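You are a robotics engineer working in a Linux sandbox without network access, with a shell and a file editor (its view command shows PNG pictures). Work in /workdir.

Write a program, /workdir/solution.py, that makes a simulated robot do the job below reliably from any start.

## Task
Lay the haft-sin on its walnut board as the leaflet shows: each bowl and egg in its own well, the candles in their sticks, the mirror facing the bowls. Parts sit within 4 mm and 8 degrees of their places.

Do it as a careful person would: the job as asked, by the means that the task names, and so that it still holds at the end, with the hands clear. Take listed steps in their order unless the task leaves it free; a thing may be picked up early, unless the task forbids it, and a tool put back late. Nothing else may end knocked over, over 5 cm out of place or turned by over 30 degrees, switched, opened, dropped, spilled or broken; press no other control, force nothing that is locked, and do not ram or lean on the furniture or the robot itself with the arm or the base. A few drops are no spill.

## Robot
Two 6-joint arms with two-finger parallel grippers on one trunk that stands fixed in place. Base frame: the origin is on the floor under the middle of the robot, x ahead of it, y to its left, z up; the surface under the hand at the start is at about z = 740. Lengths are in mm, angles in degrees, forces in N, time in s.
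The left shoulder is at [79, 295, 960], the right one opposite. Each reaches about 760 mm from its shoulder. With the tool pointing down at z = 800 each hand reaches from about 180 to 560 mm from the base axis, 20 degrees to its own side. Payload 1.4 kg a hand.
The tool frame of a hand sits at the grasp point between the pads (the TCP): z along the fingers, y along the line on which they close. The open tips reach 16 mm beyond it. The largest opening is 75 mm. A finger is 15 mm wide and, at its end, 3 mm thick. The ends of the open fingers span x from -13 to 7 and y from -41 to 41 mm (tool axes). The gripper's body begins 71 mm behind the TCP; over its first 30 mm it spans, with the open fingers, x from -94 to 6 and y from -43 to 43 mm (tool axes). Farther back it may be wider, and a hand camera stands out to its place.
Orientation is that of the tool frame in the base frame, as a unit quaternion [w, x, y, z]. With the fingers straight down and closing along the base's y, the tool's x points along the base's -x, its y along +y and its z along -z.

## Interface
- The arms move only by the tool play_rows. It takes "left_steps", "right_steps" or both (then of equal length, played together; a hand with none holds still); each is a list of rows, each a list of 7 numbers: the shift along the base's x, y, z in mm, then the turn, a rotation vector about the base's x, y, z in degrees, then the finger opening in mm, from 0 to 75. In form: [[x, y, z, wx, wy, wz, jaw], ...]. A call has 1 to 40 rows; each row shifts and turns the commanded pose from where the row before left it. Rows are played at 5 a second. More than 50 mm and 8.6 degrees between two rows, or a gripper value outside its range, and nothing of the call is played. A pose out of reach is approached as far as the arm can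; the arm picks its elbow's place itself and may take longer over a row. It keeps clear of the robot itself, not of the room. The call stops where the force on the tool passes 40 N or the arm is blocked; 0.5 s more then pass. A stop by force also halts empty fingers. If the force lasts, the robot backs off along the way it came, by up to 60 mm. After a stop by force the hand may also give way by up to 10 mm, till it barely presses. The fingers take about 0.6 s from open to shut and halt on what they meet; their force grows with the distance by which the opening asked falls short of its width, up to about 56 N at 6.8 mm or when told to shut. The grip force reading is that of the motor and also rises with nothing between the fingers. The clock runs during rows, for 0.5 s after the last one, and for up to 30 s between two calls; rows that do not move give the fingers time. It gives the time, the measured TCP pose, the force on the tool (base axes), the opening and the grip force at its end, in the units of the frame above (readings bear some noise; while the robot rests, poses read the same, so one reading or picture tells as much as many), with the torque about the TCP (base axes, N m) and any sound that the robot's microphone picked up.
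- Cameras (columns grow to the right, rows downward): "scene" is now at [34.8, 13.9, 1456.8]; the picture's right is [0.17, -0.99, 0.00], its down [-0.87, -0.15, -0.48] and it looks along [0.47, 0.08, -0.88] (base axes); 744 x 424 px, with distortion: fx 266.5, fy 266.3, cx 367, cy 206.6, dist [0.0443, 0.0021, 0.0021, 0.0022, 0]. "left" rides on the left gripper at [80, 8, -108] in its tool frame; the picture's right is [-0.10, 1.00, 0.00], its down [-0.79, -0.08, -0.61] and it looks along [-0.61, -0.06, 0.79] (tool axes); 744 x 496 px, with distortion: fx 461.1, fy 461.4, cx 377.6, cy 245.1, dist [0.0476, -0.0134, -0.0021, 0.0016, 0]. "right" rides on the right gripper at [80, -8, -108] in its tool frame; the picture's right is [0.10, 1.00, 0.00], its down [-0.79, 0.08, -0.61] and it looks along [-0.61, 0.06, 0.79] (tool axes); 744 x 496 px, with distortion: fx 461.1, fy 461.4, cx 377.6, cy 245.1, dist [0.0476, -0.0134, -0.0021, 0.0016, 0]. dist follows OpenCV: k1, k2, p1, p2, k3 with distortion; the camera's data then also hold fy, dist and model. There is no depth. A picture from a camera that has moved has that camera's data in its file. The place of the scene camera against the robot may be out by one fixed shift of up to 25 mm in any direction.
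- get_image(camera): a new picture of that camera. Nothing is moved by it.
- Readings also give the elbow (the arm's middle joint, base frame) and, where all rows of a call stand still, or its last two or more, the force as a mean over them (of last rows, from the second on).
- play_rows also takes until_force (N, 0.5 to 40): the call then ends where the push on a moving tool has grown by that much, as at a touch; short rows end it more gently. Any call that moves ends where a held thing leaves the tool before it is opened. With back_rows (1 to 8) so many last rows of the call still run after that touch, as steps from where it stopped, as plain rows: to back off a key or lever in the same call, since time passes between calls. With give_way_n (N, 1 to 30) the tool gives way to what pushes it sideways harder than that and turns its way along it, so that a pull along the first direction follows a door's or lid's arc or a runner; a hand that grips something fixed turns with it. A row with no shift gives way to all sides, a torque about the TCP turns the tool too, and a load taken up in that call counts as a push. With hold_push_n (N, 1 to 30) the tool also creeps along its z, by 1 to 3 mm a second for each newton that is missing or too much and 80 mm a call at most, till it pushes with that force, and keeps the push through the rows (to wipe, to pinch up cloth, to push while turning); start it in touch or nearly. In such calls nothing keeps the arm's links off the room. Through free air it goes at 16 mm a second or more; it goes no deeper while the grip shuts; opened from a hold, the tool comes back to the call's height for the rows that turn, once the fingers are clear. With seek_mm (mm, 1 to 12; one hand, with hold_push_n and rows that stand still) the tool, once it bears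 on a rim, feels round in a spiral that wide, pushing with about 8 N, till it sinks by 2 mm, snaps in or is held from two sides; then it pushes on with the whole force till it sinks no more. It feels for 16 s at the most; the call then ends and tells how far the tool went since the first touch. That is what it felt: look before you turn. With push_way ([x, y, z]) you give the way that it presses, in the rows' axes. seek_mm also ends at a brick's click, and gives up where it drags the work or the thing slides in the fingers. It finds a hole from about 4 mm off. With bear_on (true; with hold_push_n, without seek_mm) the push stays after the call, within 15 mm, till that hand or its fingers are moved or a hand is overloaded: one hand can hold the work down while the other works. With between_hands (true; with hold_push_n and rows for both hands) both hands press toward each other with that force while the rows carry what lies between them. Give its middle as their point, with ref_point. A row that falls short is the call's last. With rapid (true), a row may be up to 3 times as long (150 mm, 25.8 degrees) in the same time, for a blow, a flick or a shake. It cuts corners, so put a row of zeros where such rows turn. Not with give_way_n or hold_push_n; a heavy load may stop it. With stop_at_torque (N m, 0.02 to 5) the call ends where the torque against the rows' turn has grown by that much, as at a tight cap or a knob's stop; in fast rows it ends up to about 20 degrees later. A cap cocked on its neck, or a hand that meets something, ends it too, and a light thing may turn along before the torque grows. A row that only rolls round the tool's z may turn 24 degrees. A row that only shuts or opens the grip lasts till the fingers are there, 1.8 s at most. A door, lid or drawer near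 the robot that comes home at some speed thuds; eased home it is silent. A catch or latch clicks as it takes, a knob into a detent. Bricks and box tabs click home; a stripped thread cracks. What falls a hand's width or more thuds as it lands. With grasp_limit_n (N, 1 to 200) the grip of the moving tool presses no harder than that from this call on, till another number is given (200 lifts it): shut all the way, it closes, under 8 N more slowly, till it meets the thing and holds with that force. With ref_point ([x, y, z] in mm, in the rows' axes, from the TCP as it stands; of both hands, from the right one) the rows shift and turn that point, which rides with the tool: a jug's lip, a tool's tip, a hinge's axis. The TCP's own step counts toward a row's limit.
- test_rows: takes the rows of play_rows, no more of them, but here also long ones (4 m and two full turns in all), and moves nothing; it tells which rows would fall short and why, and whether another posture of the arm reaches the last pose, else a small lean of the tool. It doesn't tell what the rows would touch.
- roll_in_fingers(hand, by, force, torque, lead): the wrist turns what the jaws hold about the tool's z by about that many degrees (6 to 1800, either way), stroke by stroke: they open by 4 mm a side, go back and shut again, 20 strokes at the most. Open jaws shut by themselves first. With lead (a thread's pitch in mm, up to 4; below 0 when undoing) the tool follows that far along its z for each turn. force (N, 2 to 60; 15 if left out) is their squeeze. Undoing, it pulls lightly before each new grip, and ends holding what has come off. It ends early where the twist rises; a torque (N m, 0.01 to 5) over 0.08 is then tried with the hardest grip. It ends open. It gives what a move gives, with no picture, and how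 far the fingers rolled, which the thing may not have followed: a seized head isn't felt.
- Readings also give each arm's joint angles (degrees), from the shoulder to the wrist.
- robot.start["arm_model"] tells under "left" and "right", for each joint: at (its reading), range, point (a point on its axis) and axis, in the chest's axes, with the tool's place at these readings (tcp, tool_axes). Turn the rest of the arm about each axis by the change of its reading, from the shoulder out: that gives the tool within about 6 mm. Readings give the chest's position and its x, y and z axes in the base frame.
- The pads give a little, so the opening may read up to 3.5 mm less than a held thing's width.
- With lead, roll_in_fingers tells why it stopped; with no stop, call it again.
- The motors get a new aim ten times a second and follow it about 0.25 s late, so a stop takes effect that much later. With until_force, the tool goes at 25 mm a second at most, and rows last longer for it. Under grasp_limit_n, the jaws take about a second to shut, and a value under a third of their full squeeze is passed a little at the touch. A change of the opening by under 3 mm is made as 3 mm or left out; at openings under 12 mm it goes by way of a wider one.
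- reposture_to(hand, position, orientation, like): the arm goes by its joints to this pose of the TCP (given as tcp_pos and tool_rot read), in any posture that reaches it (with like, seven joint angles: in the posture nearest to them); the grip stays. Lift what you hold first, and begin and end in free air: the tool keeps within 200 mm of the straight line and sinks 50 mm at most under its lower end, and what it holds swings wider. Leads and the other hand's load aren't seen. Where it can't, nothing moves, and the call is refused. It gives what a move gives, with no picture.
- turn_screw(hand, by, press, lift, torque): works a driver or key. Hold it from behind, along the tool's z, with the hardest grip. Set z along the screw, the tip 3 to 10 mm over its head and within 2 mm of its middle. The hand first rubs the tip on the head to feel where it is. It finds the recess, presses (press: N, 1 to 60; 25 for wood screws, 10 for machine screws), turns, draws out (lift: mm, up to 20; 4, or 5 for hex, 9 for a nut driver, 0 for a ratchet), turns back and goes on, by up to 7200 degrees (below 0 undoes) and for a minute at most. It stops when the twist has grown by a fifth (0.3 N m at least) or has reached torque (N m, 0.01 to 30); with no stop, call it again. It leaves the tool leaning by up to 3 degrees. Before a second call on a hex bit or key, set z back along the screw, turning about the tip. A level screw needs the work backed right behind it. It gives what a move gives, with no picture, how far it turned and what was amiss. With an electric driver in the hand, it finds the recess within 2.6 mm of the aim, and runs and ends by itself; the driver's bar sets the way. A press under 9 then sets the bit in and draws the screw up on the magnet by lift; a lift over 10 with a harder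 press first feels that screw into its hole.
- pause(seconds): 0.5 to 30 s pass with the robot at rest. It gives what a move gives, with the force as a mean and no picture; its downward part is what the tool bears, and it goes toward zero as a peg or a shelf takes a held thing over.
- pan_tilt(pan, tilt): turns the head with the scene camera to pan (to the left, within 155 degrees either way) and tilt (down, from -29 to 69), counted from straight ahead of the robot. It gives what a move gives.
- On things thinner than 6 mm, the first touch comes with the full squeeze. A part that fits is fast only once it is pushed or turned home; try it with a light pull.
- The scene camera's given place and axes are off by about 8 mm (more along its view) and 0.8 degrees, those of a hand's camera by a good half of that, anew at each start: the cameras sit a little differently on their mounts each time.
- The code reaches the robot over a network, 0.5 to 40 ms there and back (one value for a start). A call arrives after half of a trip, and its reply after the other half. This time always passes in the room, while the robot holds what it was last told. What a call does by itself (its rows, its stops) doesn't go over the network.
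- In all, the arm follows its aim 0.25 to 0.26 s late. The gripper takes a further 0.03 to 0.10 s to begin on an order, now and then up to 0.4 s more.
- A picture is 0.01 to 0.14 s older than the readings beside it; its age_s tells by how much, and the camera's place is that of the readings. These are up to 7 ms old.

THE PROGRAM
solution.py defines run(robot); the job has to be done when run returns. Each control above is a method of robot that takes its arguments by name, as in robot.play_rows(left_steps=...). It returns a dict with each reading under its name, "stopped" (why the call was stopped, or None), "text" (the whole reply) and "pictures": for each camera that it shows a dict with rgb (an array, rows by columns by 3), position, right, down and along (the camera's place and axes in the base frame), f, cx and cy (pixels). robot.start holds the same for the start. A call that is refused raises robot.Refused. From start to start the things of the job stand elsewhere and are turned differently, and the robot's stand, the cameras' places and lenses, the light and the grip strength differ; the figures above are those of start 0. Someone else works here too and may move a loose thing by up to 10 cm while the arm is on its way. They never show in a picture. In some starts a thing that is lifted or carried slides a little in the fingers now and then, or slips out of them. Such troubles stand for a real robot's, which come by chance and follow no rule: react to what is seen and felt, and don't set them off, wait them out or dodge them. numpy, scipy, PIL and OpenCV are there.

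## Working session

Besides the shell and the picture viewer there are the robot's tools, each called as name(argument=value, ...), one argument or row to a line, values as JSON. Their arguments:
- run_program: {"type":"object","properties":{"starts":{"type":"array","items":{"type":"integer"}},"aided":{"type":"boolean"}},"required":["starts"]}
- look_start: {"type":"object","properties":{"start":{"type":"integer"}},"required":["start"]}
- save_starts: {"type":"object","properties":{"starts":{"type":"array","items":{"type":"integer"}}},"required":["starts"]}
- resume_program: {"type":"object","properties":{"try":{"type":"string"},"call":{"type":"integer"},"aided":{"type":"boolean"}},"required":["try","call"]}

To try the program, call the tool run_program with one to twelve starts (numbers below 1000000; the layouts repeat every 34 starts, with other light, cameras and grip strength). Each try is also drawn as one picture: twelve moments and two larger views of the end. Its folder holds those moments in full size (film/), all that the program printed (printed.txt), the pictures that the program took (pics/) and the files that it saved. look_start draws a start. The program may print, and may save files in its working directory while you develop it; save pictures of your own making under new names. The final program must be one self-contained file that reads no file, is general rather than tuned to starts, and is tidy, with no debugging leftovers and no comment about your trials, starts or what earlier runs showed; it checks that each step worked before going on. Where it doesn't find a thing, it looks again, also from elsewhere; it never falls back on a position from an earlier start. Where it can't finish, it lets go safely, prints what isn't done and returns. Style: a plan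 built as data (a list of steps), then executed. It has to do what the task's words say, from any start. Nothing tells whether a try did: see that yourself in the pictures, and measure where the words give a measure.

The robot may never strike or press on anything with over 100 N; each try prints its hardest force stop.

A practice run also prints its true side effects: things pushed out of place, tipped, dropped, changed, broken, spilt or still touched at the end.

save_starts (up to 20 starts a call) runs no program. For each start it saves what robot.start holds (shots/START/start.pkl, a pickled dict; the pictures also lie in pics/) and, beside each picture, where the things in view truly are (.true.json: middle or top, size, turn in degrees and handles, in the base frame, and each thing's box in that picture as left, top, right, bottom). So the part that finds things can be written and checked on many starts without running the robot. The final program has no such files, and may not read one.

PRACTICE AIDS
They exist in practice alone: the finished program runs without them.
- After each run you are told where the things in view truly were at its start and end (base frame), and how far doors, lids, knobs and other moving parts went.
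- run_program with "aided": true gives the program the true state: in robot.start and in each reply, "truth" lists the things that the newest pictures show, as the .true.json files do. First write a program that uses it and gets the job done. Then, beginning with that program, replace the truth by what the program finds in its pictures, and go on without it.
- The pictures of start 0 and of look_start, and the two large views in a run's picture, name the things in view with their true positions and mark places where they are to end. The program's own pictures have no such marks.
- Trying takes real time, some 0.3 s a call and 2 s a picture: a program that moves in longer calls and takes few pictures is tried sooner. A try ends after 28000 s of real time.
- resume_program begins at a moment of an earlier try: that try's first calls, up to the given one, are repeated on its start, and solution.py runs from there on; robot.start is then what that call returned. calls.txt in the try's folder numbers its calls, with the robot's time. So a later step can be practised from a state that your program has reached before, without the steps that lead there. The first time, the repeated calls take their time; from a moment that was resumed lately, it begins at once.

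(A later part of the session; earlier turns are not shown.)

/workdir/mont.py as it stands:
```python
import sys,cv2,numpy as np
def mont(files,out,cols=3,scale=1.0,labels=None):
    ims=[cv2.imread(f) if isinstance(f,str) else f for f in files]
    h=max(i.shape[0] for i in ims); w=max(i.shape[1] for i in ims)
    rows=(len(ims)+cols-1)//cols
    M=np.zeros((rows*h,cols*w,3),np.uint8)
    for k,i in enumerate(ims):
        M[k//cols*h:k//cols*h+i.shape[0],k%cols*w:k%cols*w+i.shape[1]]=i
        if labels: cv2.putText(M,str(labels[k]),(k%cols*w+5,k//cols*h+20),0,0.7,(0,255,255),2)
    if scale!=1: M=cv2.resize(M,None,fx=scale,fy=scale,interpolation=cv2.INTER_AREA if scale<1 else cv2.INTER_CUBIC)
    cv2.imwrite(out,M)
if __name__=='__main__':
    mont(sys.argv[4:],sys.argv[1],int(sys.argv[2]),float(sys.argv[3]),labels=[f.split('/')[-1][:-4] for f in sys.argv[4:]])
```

```bash
cd /workdir; ls; wc -l src/*.py dbg.py dv.py; cat src/a_geometry.py src/b_arm.py
```

```text
__pycache__
am.py
am2.py
ba.py
base.txt
bt.py
build.sh
cal.pkl
cal2.pkl
core.py
dbg.py
dev.py
dv.py
exp1.py
exp_common.py
fr.py
kin.py
mont.py
pics
plantest.py
runs
shots
solution.py
src
start0
survey.py
t.py
trk.pkl
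v
  102 src/a_geometry.py
  265 src/b_arm.py
  268 src/c_view.py
  137 src/d_shapes.py
   75 src/e_fit.py
   57 src/f_table.py
  127 src/h_plan.py
  223 src/i_job.py
   55 dbg.py
   46 dv.py
 1355 total
from collections import namedtuple
from functools import cached_property

import cv2
import numpy as np
from scipy.ndimage import gaussian_filter1d
from scipy.optimize import linear_sum_assignment
from scipy.spatial import ConvexHull
from scipy.spatial.transform import Rotation

# ---------------------------------------------------------------- geometry

DEG = np.pi / 180
UP = np.array([0.0, 0.0, 1.0])
TABLE_Z, TRAY_Z, BOARD_Z = 740.0, 744.0, 762.0


class Trouble(Exception):
    """A step did not work as planned."""


def norm(v, **kw):
    return np.linalg.norm(v, **kw)


def unit(v):
    return v / np.maximum(norm(v, axis=-1, keepdims=True), 1e-9)


def skew(v):
    return np.array([[0, -v[2], v[1]], [v[2], 0, -v[0]], [-v[1], v[0], 0.0]])


def turn(v):
    """Rotation matrix of a rotation vector (radians)."""
    angle, k = norm(v), skew(v)
    if angle < 1e-9:
        return np.eye(3) + k
    return np.eye(3) + np.sin(angle) / angle * k + (1 - np.cos(angle)) / angle ** 2 * k @ k


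def wrap(angle, period=2 * np.pi):
    return (angle + period / 2) % period - period / 2


class Pose:
    """A rigid placement: rotation R and position p."""

    def __init__(self, p=(0, 0, 0), R=None):
        self.p = np.array(p, float)
        self.R = np.eye(3) if R is None else np.array(R, float)

    @staticmethod
    def upright(p, yaw=0.0):
        return Pose(p, turn(UP * yaw))

    def __matmul__(self, other):
        return Pose(self.R @ other.p + self.p, self.R @ other.R)

    def __call__(self, points):
        return np.asarray(points, float) @ self.R.T + self.p

    def __sub__(self, other):
        """Shift and rotation vector that lead from other to self."""
        return np.r_[self.p - other.p, Rotation.from_matrix(self.R @ other.R.T).as_rotvec()]

    def inv(self):
        return Pose(-self.R.T @ self.p, self.R.T)

    def local(self, points):
        return (np.asarray(points, float) - self.p) @ self.R

    def moved(self, step):
        """Shifted by step[:3] and turned about its own origin by step[3:]."""
        return Pose(self.p + step[:3], turn(step[3:]) @ self.R if len(step) > 3 else self.R)

    def raised(self, height):
        return Pose(self.p + UP * height, self.R)

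    @property
    def yaw(self):
        return np.arctan2(self.R[1, 0], self.R[0, 0])

    @property
    def tilt(self):
        return np.arccos(np.clip(self.R[2, 2], -1, 1))


def tool_axes(pitch, heading):
    """Tool axes with level jaws; the fingers point down, swung by pitch toward heading."""
    pitch, heading = np.broadcast_arrays(pitch, heading)
    ahead = np.stack([np.cos(heading), np.sin(heading), 0 * heading], -1)
    s, c = np.sin(pitch)[..., None], np.cos(pitch)[..., None]
    x, z = -c * ahead - s * UP, s * ahead - c * UP
    return np.stack([x, np.cross(z, x), z], -1)


def spread(shift, angle):
    """Covariance of a pose that is uncertain by so many mm and degrees."""
    return np.diag(np.r_[np.ones(3) * shift, np.ones(3) * angle * DEG] ** 2)


# ---------------------------------------------------------------- the arms

JOINT_LOW = np.array([-148, -88, 30, -88, 2, -118]) * DEG
JOINT_HIGH = np.array([173, 118, 175, 88, 178, 118]) * DEG
UPPER_ARM, FOREARM, FOREARM_RISE, WRIST_LINK, HAND_LENGTH, HAND_OFFSET = 264, 245, 60, 74, 166.4, 44
FRICTION_LEAD = np.array([0.42, 0.7, 1.1, 1.15, 0.95, 0.85]) * DEG
OPEN = 75.0

# Unknowns of an arm's calibration, with their likely values and spreads.
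ZERO, SAG, PLAY, CAMERA, MOUNT = slice(0, 6), slice(6, 12), slice(12, 18), slice(18, 24), slice(24, 30)
CAL_MEAN = np.r_[np.zeros(6), np.array([0, .05, .2, .2, .2, 0]) * DEG,
                 np.array([-.2, -.07, -.02, -.04, -.12, -.08]) * DEG, np.zeros(12)]
CAL_SPREAD = np.r_[np.full(6, 2.2 * DEG), np.array([.01, .06, .15, .3, .3, .01]) * DEG, np.full(6, .05 * DEG),
                   np.full(3, 5.0), np.full(3, .5 * DEG), [20, 20, 5], np.array([.4, .9, .5]) * DEG]


class Arm:
    """Kinematics, calibration and friction-compensated motion of one arm."""

    def __init__(self, robot, name):
        self.robot, self.name = robot, name
        self.side = g = 1 if name == "left" else -1
        start = robot.start
        self.root = np.round(np.add(start["chest position"], start["arm_model"][name]["point"][0] * np.array([1, 1, 0])))
        wrist = UPPER_ARM + FOREARM + WRIST_LINK
        self.points = self.root + np.array([[0, 0, 0], [20, 0, 0], [20, 0, UPPER_ARM],
                                            [20 - FOREARM_RISE, 0, UPPER_ARM + FOREARM],
                                            [20 - FOREARM_RISE, 0, wrist], [20 - FOREARM_RISE, 0, wrist]])
        self.axes = np.array([[0, 0, -g], [0, 1, 0], [0, 1, 0], [0, 1, 0], [-g, 0, 0], [0, 1, 0]], float)
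        self.tool = Pose(self.points[5] + [HAND_OFFSET, -g * HAND_LENGTH, 0], [[1, 0, 0], [0, 0, -g], [0, g, 0]])
        self.cal = CAL_MEAN.copy()
        self.cal_cov = np.diag(CAL_SPREAD ** 2)
        self.sightings = []
        self.drift = Pose()
        self.load = self.hold = None
        self.lean = np.zeros(6)
        self.extra_lead = np.zeros((2, 6))
        self.jaw = OPEN
        self.q = None
        self.read(start)
        self.command = self.q.copy()
        self.camera_design = self.chain(self.q)[0].inv() @ stated_pose(start["pictures"][name])

    def chain(self, q):
        """Tool pose, joint points and joint axes at these joint angles."""
        link, points, axes = Pose(), [], []
        for point, axis, angle in zip(self.points, self.axes, q):
            points.append(link(point))
            axes.append(link.R @ axis)
            rotation = turn(axis * angle)
            link = link @ Pose(point - rotation @ point, rotation)
        return link @ self.tool, np.array(points), np.array(axes)

    def jacobian(self, q, point=None):
        tool, points, axes = self.chain(q)
        return np.r_[np.cross(axes, (tool.p if point is None else point) - points).T, axes.T]

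    def link_angles(self, p, R):
        """Inverse kinematics for one or many tool poses; NaN where out of reach."""
        x, y, z = R[..., 0], R[..., 1], R[..., 2]
        w = p - HAND_LENGTH * z - HAND_OFFSET * x - self.root
        swing = np.arctan2(w[..., 1], w[..., 0])
        out = np.stack([np.cos(swing), np.sin(swing), 0 * swing], -1)
        pitch = np.arctan2((z * out).sum(-1), z[..., 2]) % (2 * np.pi)
        r = np.hypot(w[..., 0], w[..., 1]) - 20 - WRIST_LINK * np.sin(pitch)
        h = w[..., 2] - WRIST_LINK * np.cos(pitch)
        fore = np.hypot(FOREARM, FOREARM_RISE)
        c = (r * r + h * h - UPPER_ARM ** 2 - fore ** 2) / (2 * UPPER_ARM * fore)
        bend = np.arccos(np.where(np.abs(c) <= 1, c, np.nan))
        shoulder = np.arctan2(r, h) - np.arctan2(fore * np.sin(bend), UPPER_ARM + fore * c)
        elbow = bend + np.arctan2(FOREARM_RISE, FOREARM)
        across = np.arccos(np.clip(-self.side * (z * np.cross(UP, out)).sum(-1), -1, 1))
        u = np.cos(pitch)[..., None] * out - np.sin(pitch)[..., None] * UP
        roll = np.arctan2(self.side * (u * y).sum(-1), (u * x).sum(-1))
        return np.stack([-self.side * swing, shoulder, elbow, pitch - shoulder - elbow, across, roll], -1)

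    def weight_torques(self, q):
        """Rough torques of the arm's own weight on its joints (N m)."""
        s1, s2, s3 = np.moveaxis(np.sin(np.cumsum(q[..., 1:4], -1) - np.array([0, .24, 0])), -1, 0)
        wrist = 0.25 * s3 * (4 + 2.6 * np.sin(q[..., 4]))
        elbow = wrist + 5.1 * s2
        sideways = 0.63 * np.cos(q[..., 4]) * -np.cos(q[..., 1:4].sum(-1))
        return np.stack([0 * s1, elbow + 8.4 * s1, elbow, wrist, sideways, 0 * s1], -1)

    def link_errors(self, q, lean):
        return self.cal[ZERO] + self.cal[SAG] * self.weight_torques(q) + self.cal[PLAY] * lean

    @property
    def mount(self):
        rotation = turn(self.cal[MOUNT][3:])
        return self.drift @ Pose(self.root - rotation @ self.root + self.cal[MOUNT][:3], rotation)

    @property
    def camera_mount(self):
        return self.camera_design.moved(self.cal[CAMERA])

    def pose(self, q=None, lean=None):
        """Where the tool truly is at these motor angles."""
        q = self.q if q is None else q
        return self.mount @ self.chain(q + self.link_errors(q, self.lean if lean is None else lean))[0]

    def camera(self, q, lean):
        """True pose of the hand camera and its derivative by the calibration."""
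        mount = self.mount
        tool, points, axes = self.chain(q + self.link_errors(q, lean))
        tool, points, axes = mount @ tool, mount(points), axes @ mount.R.T
        camera = tool @ self.camera_mount
        joints = np.r_[np.cross(axes, camera.p - points).T, axes.T]
        by_mount = np.eye(6)
        by_mount[:3, 3:] = -skew(camera.p - self.root)
        return camera, np.c_[joints, joints * self.weight_torques(q), joints * lean,
                             np.kron(np.eye(2), tool.R), by_mount]

    def solve(self, p, R, lean=0.0):
        """Motor angles that truly bring the tool to one or many poses."""
        mount = self.mount
        links = self.link_angles(mount.local(p), mount.R.T @ R)
        return links - self.link_errors(links - self.cal[ZERO], lean)

    @staticmethod
    def room(q):
        """Least distance of the joints from their limits (degrees); negative where out of reach."""
        return np.nan_to_num(np.minimum(q - JOINT_LOW, JOINT_HIGH - q).min(-1) / DEG, nan=-99.0)

    def read(self, reply):
        """Take in a reply: joint angles (refined by the tool's position), opening and force."""
        q = np.delete(reply[self.name + "_joint angles"], 2) * DEG
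        slope = self.jacobian(q)[:3]
        miss = reply[self.name + "_tcp_pos"] - self.chain(q)[0].p
        q = q + slope.T @ np.linalg.solve(slope @ slope.T + np.eye(3) * (0.08 / (0.04 * DEG)) ** 2, miss)
        if self.q is not None:
            self.lean = np.clip(self.lean + (q - self.q) / (0.2 * DEG), -1, 1)
        self.q = q
        self.width = reply[self.name + "_gripper_width"]
        self.force = np.array(reply.get(self.name + "_mean force", reply[self.name + "_wrist_force"]))

    def lead(self, q, way):
        """How far the command must run ahead of each joint to move it that way against friction."""
        size = FRICTION_LEAD + np.array([0, .11 * DEG, 0, 0, 0, 0]) * np.abs(self.weight_torques(q))
        return way * (size + np.where(way > 0, self.extra_lead[0], self.extra_lead[1]))

    def play(self, commands, jaw=None, rest=1, **options):
        """Send joint commands, one a row, as the tool steps that bring them about."""
        self.jaw = self.jaw if jaw is None else float(np.clip(jaw, 0, OPEN))
        rows, aims = [], []
        q, at = self.command, self.chain(self.command)[0]
        for goal in list(commands) + [commands[-1] if len(commands) else q] * rest:
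            goal = np.clip(goal, JOINT_LOW - np.array([-1, -1, 5, -1, -1, -1]) * DEG, JOINT_HIGH - DEG)
            step = self.chain(goal)[0] - at
            count = int(max(norm(step[:3]) / 44, norm(step[3:]) / (7.5 * DEG))) + 1
            for aim in np.linspace(q, goal, count + 1)[1:]:
                pose = self.chain(aim)[0]
                step, at = pose - at, pose
                rows.append([float(v) for v in np.r_[step[:3], step[3:] / DEG, self.jaw]])
                aims.append(aim)
            q = goal
        for first in range(0, len(rows), 40):
            reply = self.robot.play_rows(**{self.name + "_steps": rows[first:first + 40]}, **options)
            self.read(reply)
            self.command = aims[first:first + 40][-1]
            if reply["stopped"]:
                self.command = self.q.copy()
                raise Trouble(f"the {self.name} arm was stopped: {reply['stopped']}")
        return reply

    def follow(self, path, stride=12.0, jaw=None, rest=1):
        """Move along motor angles by about `stride` mm a row (one value, or one for each point), easing in and out."""
        strides = np.broadcast_to(stride, len(path))
        path = np.array([self.q] + list(path))
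        tips = np.array([self.chain(q)[0].p for q in path])
        legs = np.maximum(norm(np.diff(tips, axis=0), axis=1), 200 * np.abs(np.diff(path, axis=0)).max(1)) + 1e-6
        along = np.r_[0, np.cumsum(legs)]
        marks = [0.0]
        while marks[-1] < along[-1]:
            ease = 3 + 0.6 * min(marks[-1] + 6, along[-1] - marks[-1])
            allowed = (strides + 0.35 * np.abs(along[1:] - marks[-1])).min()
            marks.append(min(along[-1], marks[-1] + min(allowed, ease)))
        stops = np.array([np.interp(marks, along, column) for column in path.T]).T
        commands, held, way = [], self.q, np.zeros(6)
        for q in stops[1:]:
            moving = np.abs(q - held) > 0.06 * DEG
            way, held = np.where(moving, np.sign(q - held), way), np.where(moving, q, held)
            commands.append(q + self.lead(q, way))
        before = self.q
        reply = self.play(commands, jaw, rest)
        self.learn_friction(before, way, 0.3)
        return reply

    def learn_friction(self, before, way, gain):
        """Joints that have just slid show how much lead they need."""
        slid = (self.q - before) * way > 0.08 * DEG
        miss = np.clip((self.command - self.q - self.lead(self.q, way)) * way, -DEG, DEG) * gain
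        self.extra_lead += miss * slid * np.array([way > 0, way < 0])
        self.extra_lead = np.clip(self.extra_lead, -0.8 * DEG, 1.2 * DEG)

    def nudge(self, change, learn=0.5):
        """Move the joints by small angles, taking up each joint's friction first."""
        way = np.sign(change) * (np.abs(change) > 0.03 * DEG)
        ahead = self.command - self.q
        needed = self.lead(self.q, way)
        taut = ahead * way > 0.75 * needed * way
        ahead = np.where(way == 0, 0.8 * ahead, np.where(taut, ahead, 0.95 * needed))
        before, rows = self.q, 1 + int(norm(self.jacobian(self.q)[:3] @ change) / 6)
        self.play([self.q + ahead + change * (way != 0) * k / rows for k in range(1, rows + 1)])
        self.learn_friction(before, way, learn)

    def correction(self, miss, point, weights):
        """Joint changes that shift a carried point and turn the tool by `miss`, each axis by its weight."""
        slope = self.jacobian(self.q + self.cal[ZERO], self.mount.local(point)) * weights[:, None]
        effort = np.diag(np.array([30, 60, 40, 12, 10, 3.0]) ** 2)
        change = np.linalg.solve(slope.T @ slope + effort, slope.T @ (miss * weights))
        return change - self.cal[PLAY] * (np.clip(self.lean + change / (0.2 * DEG), -1, 1) - self.lean)

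    def settle(self, goal, weights, tolerance, frame=Pose(), tries=5):
        """Close the loop on the joint readings until a frame that the tool carries is at the goal."""
        for attempt in range(tries + 1):
            now = self.pose() @ frame
            error = norm((goal - now) * weights)
            if error < tolerance or attempt == tries:
                return error
            self.nudge(self.correction(goal - now, now.p, weights))

    def strain(self):
        """How far (mm) the command lies below the tool, beyond what friction explains."""
        ahead = self.command - self.q
        way = np.sign(ahead)
        beyond = way * np.maximum(np.abs(ahead) - np.abs(self.lead(self.q, way)), 0)
        return -self.jacobian(self.q)[2] @ beyond

    def set_jaw(self, opening, **options):
        """Open or shut the fingers while the joints rest."""
        self.play([self.q + 0.3 * np.clip(self.command - self.q, -FRICTION_LEAD, FRICTION_LEAD)])
        self.play([], opening, 3, **options)

    def climb(self, pose, level):
        """Motor angles from a pose up to a level, drawing in toward the shoulder where the reach runs out."""
        path, p = [self.solve(pose.p, pose.R)], pose.p
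        inward = unit((self.root - p) * [1, 1, 0])
        for z in np.linspace(p[2], level, int((level - p[2]) / 15) + 2)[1:]:
            options = np.r_[p[:2], z] + np.r_[0:40:4, -4:-20:-4][:, None] * inward
            angles = self.solve(options, np.tile(pose.R, (len(options), 1, 1)))
            good = np.nonzero(self.room(angles) > min(4, self.room(path[0]) - 0.5))[0]
            if not len(good):
                break
            p = options[good[0]]
            path.append(angles[good[0]])
        return path

    def bearing(self, point):
        return np.arctan2(point[1] - self.root[1], point[0] - self.root[0])

    def line(self, goal, start=None):
        """Motor angles along a straight line of the tool."""
        start = start or self.pose()
        step = goal - start
        count = int(max(norm(step[:3]) / 12, norm(step[3:]) / (4 * DEG))) + 1
        poses = [start.moved(step * k / count) for k in range(1, count + 1)]
        return self.solve(np.array([t.p for t in poses]), np.array([t.R for t in poses]), self.lean)


def stated_pose(picture):
    u, _, v = np.linalg.svd(np.array([picture["right"], picture["down"], picture["along"]]).T)
    return Pose(picture["position"], u @ v)
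```

```bash
cd /workdir; cat src/c_view.py src/d_shapes.py
```

```text
# ---------------------------------------------------------------- pictures

MARGIN = 70


class View:
    """One picture with its lens, the camera's pose and, for a hand's camera, the fingers' frames as it sees them."""

    def __init__(self, picture, pose, fingers=()):
        self.rgb = np.asarray(picture["rgb"])
        self.height, self.width = self.rgb.shape[:2]
        self.focal = np.array([picture["f"], picture.get("fy", picture["f"])])
        self.centre = np.array([picture["cx"], picture["cy"]])
        self.dist = picture.get("dist", np.zeros(5))
        self.pose, self.fingers = pose, fingers
        self.colours = cv2.GaussianBlur(self.rgb.astype(np.float32), (0, 0), 0.6)
        self.log = np.log(self.colours + 25)

    @cached_property
    def edge_maps(self):
        """How clearly an edge passes each pixel, for eight ways of its normal; padded by MARGIN."""
        smooth = cv2.GaussianBlur(self.colours, (0, 0), 0.8)
        gx, gy = (cv2.Sobel(smooth, cv2.CV_32F, *d) / 8 for d in ((1, 0), (0, 1)))
        xx, xy, yy = (cv2.GaussianBlur((a * b).sum(-1), (0, 0), 0.8) for a, b in ((gx, gx), (gx, gy), (gy, gy)))
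        maps = [np.maximum((xx - yy) * np.cos(a) + 2 * xy * np.sin(a), 0) ** 2 / (xx + yy + 40) ** 2
                for a in np.arange(8, dtype=np.float32) * np.pi / 4]
        return np.pad(maps, ((0, 0), (MARGIN, MARGIN), (MARGIN, MARGIN)))

    def hides(self, points, things):
        """Which points lie behind the fingers or behind one of these things."""
        blocked, eye = np.zeros(len(points), bool), self.pose.p
        solids = [(self.pose @ frame, FINGER) for frame in self.fingers]
        for thing in things:
            middle = thing.pose([0, 0, thing.shape.height / 2]) - eye
            aside = norm(np.cross(unit(points - eye), middle), axis=1)
            if (aside < np.hypot(thing.shape.height / 2, thing.shape.radius)).any():
                solids.append((thing.pose, thing.shape.pieces))
        for frame, pieces in solids:
            for piece in pieces:
                blocked |= piece.blocks(frame.local(eye), frame.local(points), 1.0)
        return blocked

    def pixels(self, local):
        """Pixels of points given in the camera's frame."""
        depth = np.maximum(local[..., 2], 5.0)
        x, y = np.clip(local[..., 0] / depth, -1.8, 1.8), np.clip(local[..., 1] / depth, -1.8, 1.8)
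        k1, k2, p1, p2, k3 = self.dist
        r2 = x * x + y * y
        radial = 1 + r2 * (k1 + np.minimum(r2, 2) * (k2 + r2 * k3))
        return np.stack([x * radial + 2 * p1 * x * y + p2 * (r2 + 2 * x * x),
                         y * radial + p1 * (r2 + 2 * y * y) + 2 * p2 * x * y], -1) * self.focal + self.centre

    def project(self, points):
        return self.pixels(self.pose.local(points))

    def inside(self, uv, border=5):
        return ((uv >= border) & (uv < np.array([self.width, self.height]) - 1 - border)).all(-1)

    def at(self, image, uv):
        """Nearest-pixel values."""
        return image[np.clip(np.round(uv[..., 1]).astype(int), 0, self.height - 1),
                     np.clip(np.round(uv[..., 0]).astype(int), 0, self.width - 1)]

    def cover(self, things, grow):
        """Mask of the pixels that the fingers and these things take up."""
        mask = np.zeros((self.height, self.width), np.uint8)
        hulls = [frame(piece.points) for frame in self.fingers for piece in FINGER]
        hulls += [np.vstack([frame(FINGER[-1].points[FINGER[-1].points[:, 2] < -45]) for frame in self.fingers])] if hulls else []
        hulls += [self.pose.local(thing.pose(piece.points)) for thing in things for piece in thing.shape.pieces]
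        for hull in hulls:
            if (hull[:, 2] > 10).sum() > 2:
                uv = np.round(self.pixels(hull[hull[:, 2] > 10])).astype(np.int32)
                cv2.fillConvexPoly(mask, cv2.convexHull(uv), 1)
        return cv2.dilate(mask, np.ones((2 * grow + 1, 2 * grow + 1), np.uint8))

    def edge_marks(self, frame, points, tangents, outward):
        """Pixels and outward normals of contour points of a frame given relative to the camera."""
        local = frame(points)
        uv = self.pixels(local)
        along = self.pixels(local + 0.1 * tangents @ frame.R.T) - uv
        normal = unit(np.stack([along[:, 1], -along[:, 0]], -1))
        away = ((self.pixels(local + 0.1 * outward @ frame.R.T) - uv) * normal).sum(1)
        return uv, normal * np.where(away < 0, -1, 1)[:, None]

    def profiles(self, image, uv, normal, offsets):
        """Values of an image across the contour, averaged a little along it."""
        side = np.stack([normal[:, 1], -normal[:, 0]], -1)[:, None]
        grid = uv[:, None] + offsets[None, :, None] * normal[:, None]
        maps = [(grid + k * side).astype(np.float32) for k in (-1, 0, 1)]
        return sum(cv2.remap(image, m, None, cv2.INTER_LINEAR, borderMode=cv2.BORDER_REPLICATE) for m in maps) / 3


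def square(reach):
    """All whole pixel shifts up to this reach, row by row."""
    return np.moveaxis(np.mgrid[-reach:reach + 1, -reach:reach + 1][::-1], 0, -1).reshape(-1, 2)


def peaks(response, offsets):
    """Strongest local maximum of each row: its offset and its height."""
    inner = response[:, 1:-1]
    inner = np.where((inner >= response[:, :-2]) & (inner >= response[:, 2:]), inner, -1e9)
    rows, best = np.arange(len(response)), inner.argmax(1) + 1
    a, b, c = response[rows, best - 1], response[rows, best], response[rows, best + 1]
    shift = np.clip(0.5 * (a - c) / np.minimum(a - 2 * b + c, -1e-9), -1, 1)
    return offsets[best] + shift * (offsets[1] - offsets[0]), inner.max(1)


def adjust(pose, misses, prior, prior_cov, noise, width):
    """Robust Gauss-Newton fit of a pose to pixel misses, held by a prior. Also gives the data's information."""
    stiffness = np.linalg.inv(prior_cov)
    probes = np.diag([.01, .01, .01, 1e-4, 1e-4, 1e-4])
    for scale in (4 * width, 2 * width, width, width, width):
        miss = misses(pose)
        slope = np.array([(misses(pose.moved(d)) - miss) / d.sum() for d in probes]).T
        weighted = slope.T / (1 + (miss / scale) ** 2) / noise ** 2
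        information = weighted @ slope
        pose = pose.moved(-np.linalg.solve(information + stiffness, weighted @ miss + stiffness @ (pose - prior)))
    return pose, information


# ---------------------------------------------------------------- the board

# Board frame: origin in the middle of its top, x toward the mirror, y to the left.
BOARD_HALF = np.array([115.0, 170.0])
BOWLS = ["garlic", "sumac", "coins", "senjed", "apple", "sprouts", "samanu"]
WELLS = {"garlic": (-72, 120), "sumac": (-72, 40), "coins": (-72, -40), "senjed": (-72, -120),
         "apple": (4, 80), "sprouts": (4, 0), "samanu": (4, -80), "pink egg": (4, 143), "yellow egg": (4, -143),
         "left stick": (78, 112), "right stick": (78, -112)}


RING, LABEL, SEAM, RIM = range(4)


def board_marks():
    """Contour points on the brass rings, labels, seams and rim: point, tangent, bright-to-dark way, type, group."""
    def line(centre, way, half, kind, spacing=5):
        tangent = np.cross(UP, way)
        points = centre + np.linspace(-half, half, int(2 * half / spacing) + 1)[:, None] * tangent
        return np.c_[points, np.tile(np.r_[tangent, way, kind], (len(points), 1))]

    groups, (ahead, left, _) = [], np.eye(3)
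    angle = np.arange(40) * np.pi / 20
    radial = np.c_[np.cos(angle), np.sin(angle), 0 * angle]
    for name, (x, y) in WELLS.items():
        radius = 13.9 if "egg" in name else 21.37 if "stick" in name else 17.87
        groups.append(np.c_[[x, y, 0.45] + radius * radial, np.cross(UP, radial), radial, np.full(40, RING)])
        if name in BOWLS:
            groups.append(np.vstack([line([x - 32.05, y, 0] + sign * way * size, sign * way, half, LABEL, spacing)
                                     for way, size, half, spacing in ((ahead, 5.8, 25, 5), (left, 28.27, 3, 2))
                                     for sign in (1, -1)]))
    rest = [line([45, 0, -0.25], ahead, 165, SEAM), line([99, 0, 0], -ahead, 25, LABEL, 3)]
    for sign in (1, -1):
        rest += [line([x, sign * 28.5, -0.25], left, 6, SEAM, 1.5) for x in (55, 107)]
        rest += [line([-35, sign * 140, -0.25], ahead, 25, SEAM), line([-35, sign * 40, -0.25], ahead, 7, SEAM)]
        rest += [line(sign * ahead * 115, -sign * ahead, 165, RIM, 6), line(sign * left * 170, -sign * left, 110, RIM, 6)]
    groups.append(np.vstack(rest))
    marks = np.vstack(groups)
    return (*np.split(marks[:, :9], 3, axis=1), marks[:, 9], np.concatenate([[k] * len(g) for k, g in enumerate(groups)]))


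MARKS = board_marks()


def match_board(view, camera, hidden, reach):
    """Match each ring and label within `reach` pixels: their middles on the board and in the picture."""
    points, tangents, darker, kinds, group = MARKS
    smooth = cv2.GaussianBlur(view.log[..., 1], (0, 0), 1.5)
    gx, gy = (cv2.Sobel(smooth, cv2.CV_32F, *d) / 8 for d in ((1, 0), (0, 1)))
    maps = [gx, gy] + [cv2.Sobel(g, cv2.CV_32F, *d) / 8 for g, d in ((gx, (1, 0)), (gx, (0, 1)), (gy, (0, 1)))]
    pad = reach + 31
    maps = np.pad(np.stack(maps, -1) * (1 - hidden)[..., None], ((pad, pad), (pad, pad), (0, 0)))
    uv, normal = view.edge_marks(camera.inv(), points, tangents, darker)
    near, scores = view.inside(uv, -30), {}
    for k in range(group.max()):
        members = np.nonzero((group == k) & near)[0]
        if len(members) > 12:
            scores[k] = 0
            for i in members:
                (u, v), (x, y) = np.round(uv[i]).astype(int) + pad, normal[i]
                kernel = [0, 0, -50 * x * x, -100 * x * y, -50 * y * y] if kinds[i] == RING else [-10 * x, -10 * y, 0, 0, 0]
                window = maps[v - reach:v + reach + 1, u - reach:u + reach + 1]
                scores[k] = scores[k] + np.clip(window @ np.float32(kernel), -0.3, 1) / (group == k).sum()
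    middles, found = [], []
    if scores:
        total = cv2.GaussianBlur(sum(cv2.dilate(s, np.ones((13, 13))) for s in scores.values()), (0, 0), 3)
        shifts = square(reach)
        agreement = np.exp(-((shifts - shifts[total.argmax()]) ** 2).sum(1) / 650)
        for k, score in scores.items():
            best = (score.ravel() * agreement).argmax()
            if score.ravel()[best] > 0.3:
                middles.append(points[group == k].mean(0))
                found.append(view.pixels(camera.local(middles[-1])) + shifts[best])
    return np.array(middles), np.array(found)


def track_board(view, prior, prior_cov, hidden, rough=False):
    """The camera's pose in the board's frame, its information and the number of marks that fit; None if too few do."""
    points, tangents, darker, kinds, _ = MARKS
    camera = prior
    for reach in (50, 14) if rough else ():
        middles, found = match_board(view, camera, hidden, reach)
        if len(middles) < 3:
            return None
        camera, _ = adjust(camera, lambda c: (view.pixels(c.local(middles)) - found).ravel(), prior, prior_cov, 2, 2)
    side_shows = (kinds == RIM) & (((camera.p - points) * darker).sum(1) < 0)
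    darker = np.where(side_shows[:, None], -darker, darker)
    green = np.ascontiguousarray(view.log[..., 1])
    for reach in (6, 3, 2) if rough else (14, 7, 3, 2):
        uv, normal = view.edge_marks(camera.inv(), points, tangents, darker)
        offsets = np.arange(-reach - 5, reach + 5.1, 0.5)
        profile = view.profiles(green, uv, normal, offsets)
        ridge, step = -200 * gaussian_filter1d(profile, 2.4, order=2), -33 * gaussian_filter1d(profile, 1.6, order=1)
        response = np.choose(kinds.astype(int)[:, None], [ridge, step, -1.5 * (ridge + np.abs(step)), step])
        shift, strength = peaks(response[:, 9:-9], offsets[9:-9])
        visible = view.inside(uv, 4) & (view.at(hidden, uv) == 0)
        good = visible & (strength > 0.6)
        if good.sum() < 20:
            return None
        found = (uv + normal * shift[:, None])[good]

        def misses(c):
            return ((view.pixels(c.local(points[good])) - found) * normal[good]).sum(1)

        camera, information = adjust(camera, misses, prior, prior_cov, 1.0, max(0.5, reach / 5))
    fitting = (np.abs(misses(camera)) < 0.8).sum()
    return (camera, information, fitting) if fitting > max(20, 0.4 * visible.sum()) else None


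def search_board(view, around, span, hidden):
    """The board's pose within `span` mm of a point, from its pattern of labels and wells, and how well that matches."""
    grain, best = 3.0, (-1, None)
    offsets = np.arange(-span - 180, span + 181, grain)
    grid = np.stack([*np.meshgrid(offsets, offsets, indexing="ij"), np.zeros((len(offsets),) * 2)], -1)
    x, y = np.meshgrid(np.arange(-123, 124, grain), np.arange(-177, 178, grain), indexing="ij")
    pattern = 0.4 * ((np.abs(x) > BOARD_HALF[0]) | (np.abs(y) > BOARD_HALF[1])) * (x > -100)
    for name, (a, b) in WELLS.items():
        pattern = pattern + ((np.abs(x - a + 32) < 6) & (np.abs(y - b) < 28)) * (name in BOWLS)
    pattern = cv2.GaussianBlur(pattern.astype(np.float32), (0, 0), 1.0)
    light = cv2.GaussianBlur(view.log[..., 1], (0, 0), 1.0)
    for yaw in np.arange(-24, 25, 2) * DEG:
        frame = Pose.upright([*around[:2], BOARD_Z], yaw)
        uv = view.project(frame(grid)).astype(np.float32)
        top, shown = cv2.remap(light, uv, None, cv2.INTER_LINEAR), np.float32(view.inside(uv) & (view.at(hidden, uv) == 0))
        detail = (top - cv2.blur(top * shown, (13, 13)) / (cv2.blur(shown, (13, 13)) + 1e-3)) * shown
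        match = cv2.matchTemplate(np.clip(detail, -0.4, 0.8), pattern - cv2.blur(pattern, (13, 13)), cv2.TM_CCOEFF_NORMED)
        i, j = np.unravel_index(match.argmax(), match.shape)
        if match[i, j] > best[0]:
            best = (match[i, j], frame @ Pose((offsets[i] - x[0, 0], offsets[j] - y[0, 0], 0)))
    return best[::-1]


def calibrate(arm):
    """Fit the arm's calibration to the sightings (motor angles, lean, camera pose, covariance) of its camera."""
    sightings = arm.sightings
    for _ in range(3 if len(sightings) < 12 else 1):
        information = np.diag(CAL_SPREAD ** -2.0)
        pull = information @ (CAL_MEAN - arm.cal)
        for q, lean, seen, cov in sightings:
            camera, slope = arm.camera(q, lean)
            miss, weight = seen - camera, np.linalg.inv(cov + spread(0.35, 0.08))
            if len(sightings) >= 12:
                weight = weight / (1 + miss @ weight @ miss / 30)
            information = information + slope.T @ weight @ slope
            pull = pull + slope.T @ weight @ miss
        arm.cal_cov = np.linalg.inv(information)
        arm.cal = arm.cal + arm.cal_cov @ pull


# ---------------------------------------------------------------- shapes

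class Piece:
    """A convex solid of one colour."""

    def __init__(self, points, colour=None, sharp=True):
        self.hull = ConvexHull(points)
        self.points, self.colour, self.sharp = self.hull.points[self.hull.vertices], colour, sharp
        self.planes = np.unique(np.round(self.hull.equations, 4), axis=0)

    def distance(self, points):
        """Distance of points from the solid, a little short near its edges; negative inside."""
        return (points @ self.planes[:, :3].T + self.planes[:, 3]).max(-1)

    def blocks(self, eye, points, grow):
        """Whether the solid lies between the eye and each point."""
        start = self.planes[:, :3] @ eye + self.planes[:, 3] - grow
        rate = (points - eye) @ self.planes[:, :3].T
        crossing = -start / np.where(np.abs(rate) < 1e-9, 1e-9, rate)
        enter, leave = np.where(rate < 0, crossing, 0).max(1), np.where(rate < 0, 1, crossing).min(1)
        return enter < np.minimum(leave, 1)

    def edges(self):
        """Rows of point, tangent and both faces' normals along the solid's edges."""
        normals, rows = self.hull.equations[:, :3], []
        for face, neighbours in enumerate(self.hull.neighbors):
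            for corner, other in enumerate(neighbours):
                if other > face and normals[face] @ normals[other] < 0.9999:
                    a, b = self.hull.points[np.delete(self.hull.simplices[face], corner)]
                    rows += [np.r_[p, unit(b - a), normals[face], normals[other]] for p in stitches(a, b)]
        return np.array(rows)

    def skin(self, spacing):
        """Points spread over the surface."""
        mix = np.array([(i, j, 12 - i - j) for i in range(13) for j in range(13 - i)]) / 12
        points = np.vstack([self.points, (mix @ self.hull.points[self.hull.simplices]).reshape(-1, 3)])
        return points[np.unique(np.round(points / spacing), axis=0, return_index=True)[1]]


def stitches(a, b):
    count = int(norm(b - a) / 2) + 1
    return a + (b - a) * (np.arange(count)[:, None] + 0.5) / count


def ring(radius, z, count=40):
    angle = np.arange(count) * 2 * np.pi / count
    return np.c_[radius * np.cos(angle), radius * np.sin(angle), np.full(count, z)]


def lathe(colour, *profile, sharp=True):
    return Piece(np.vstack([ring(r, z, 40 if sharp else 16) for r, z in profile]), colour, sharp)


def box(xs, ys, zs, colour=None):
    return Piece([(x, y, z) for x in xs for y in ys for z in zs], colour)


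def arch(x, radius, bottom):
    angle = np.linspace(0, np.pi, 21)
    outline = np.r_[[[radius, bottom]], np.c_[radius * np.cos(angle), 85.5 + radius * np.sin(angle)], [[-radius, bottom]]]
    return np.c_[np.full(len(outline), x), outline]


class Shape:
    """Convex pieces and lines drawn on them; the origin is in the middle of the underside."""

    def __init__(self, pieces, lines=()):
        self.pieces = pieces
        self.points = np.vstack([piece.points for piece in pieces])
        self.height, self.radius = self.points[:, 2].max(), norm(self.points[:, :2], axis=1).max()
        self.skin = np.vstack([piece.skin(7) for piece in pieces])
        rows = []
        for piece in pieces:
            if piece.sharp:
                edges = piece.edges()
                gaps = [other.distance(edges[:, :3]) for other in pieces if other is not piece]
                rows.append(edges[np.min(gaps + [np.ones(len(edges))], axis=0) > 0.3])
        for loop, normal in lines:
            rows += [np.r_[p, unit(b - a), normal, 0, 0, 0] for a, b in zip(loop, np.roll(loop, 1, 0)) for p in stitches(a, b)]
        self.edges = np.vstack(rows)
        ways = np.vstack([ring(np.cos(a), np.sin(a), 12) for a in np.arange(-2, 3) * 0.7])
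        self.envelope = Piece(self.points[(ways @ self.points.T).argmax(1)])

    def contour(self, eye):
        """Points and tangents of the outlines and creases seen from the eye (in the shape's frame)."""
        points, tangents, first, second = np.split(self.edges, 4, axis=1)
        sight = unit(eye - points)
        a, b = (first * sight).sum(1), (second * sight).sum(1)
        crease = ((first * second).sum(1) < 0.3) & (np.minimum(a, b) >= 0) & (np.maximum(a, b) > 0.2)
        chosen = np.nonzero((a * b < 0) | crease)[0]
        for piece in self.pieces:
            chosen = chosen[~piece.blocks(eye, points[chosen], -0.25)]
        return points[chosen], tangents[chosen]


def bowl(*contents):
    return Shape([lathe("teal", (16.5, 0), (16.5, 10)), lathe("teal", (16.5, 10), (26.5, 19), (27, 34)),
                  lathe("contents", *contents, sharp=False)])


def egg(colour):
    return Shape([lathe("brass", (12.5, 0), (12.5, 8), (5, 13)),
                  lathe(colour, *[(19 * np.sin(a) * (1 + 0.1 * np.cos(a)), 37.5 - 25.5 * np.cos(a))
                                  for a in np.linspace(0.15, 3, 14)])])


SHAPES = {
    "garlic": bowl((21, 34), (19, 46), (3, 57)), "apple": bowl((21, 34), (22, 48), (15, 63), (2, 70)),
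    "sprouts": bowl((22, 34), (24, 60)), "senjed": bowl((24, 34), (20, 44), (8, 49)),
    "coins": bowl((23, 34), (14, 45)), "sumac": bowl((23, 34), (8, 41)), "samanu": bowl((23, 34), (10, 37)),
    "pink egg": egg("pink"), "yellow egg": egg("yellow"),
    "stick": Shape([lathe("brass", (20, 0), (20, 7), (5, 19)), lathe("brass", (5, 19), (8, 31), (5, 44), sharp=False),
                    lathe("brass", (5, 42), (13.3, 46), (13.3, 68))], [(ring(10, 68), UP)]),
    "candle": Shape([lathe("red", (8, 0), (8, 78), (3, 85)), lathe(None, (1, 85), (1, 92), sharp=False)]),
    "foot": Shape([box((-16, 16), (-27.5, 27.5), (0, 7), "brass"), box((-11.8, 11.8), (-24.8, 24.8), (7, 23.5), "brass")],
                  [(np.array([(-4.6, -15.7, 23.5), (-4.6, 15.7, 23.5), (4.6, 15.7, 23.5), (4.6, -15.7, 23.5)]), UP)]),
    "mirror": Shape([box((-3, 3), (-15, 15), (0, 18), "brass"), Piece(np.r_[arch(-4, 28.5, 18), arch(4, 28.5, 18)])],
                    [(arch(-4, 24, 22.5), (-1, 0, 0))]),
    "candle holder": Shape([lathe("wood", (16, 0), (16, 16))]),
    "mirror holder": Shape([box((-12, 12), (-25, 25), (0, 17), "wood")]),
}

# The hand in its tool frame. A finger's pad lies in the plane y = 0; rows are z, x from, x to, thickness.
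FINGER = [Piece([(x, y, z) for z, back, front, thick in rows for x in (back, front) for y in (0, thick)])
          for rows in (((17, -11, 4, 3), (0, -21, 5, 6), (-20, -35, 5, 11)),
                       ((-20, -35, 5, 11), (-38, -58, 6, 21)), ((-38, -58, 6, 21), (-50, -97, 6, 30), (-67, -100, 6, 30)))]
HAND = [box((-97, 6), (-56, 56), (-105, -62)), Piece(np.r_[ring(34, -85, 12), ring(34, -205, 12)] + [-44, 0, 0]),
        box((-145, -44), (-36, 36), (-205, -133)), box((-15, 80), (-16, 16), (-128, -112)), box((66, 102), (-27, 27), (-135, -99))]
FINGER_POINTS = np.vstack([piece.points for piece in FINGER])
HAND_POINTS = np.vstack([piece.skin(30) for piece in HAND])


def finger_frames(tool, width):
    """Frames of both fingers; one is mirrored."""
    return [tool @ Pose((0, side * width / 2, 0), np.diag([1, side, 1])) for side in (1, -1)]
```

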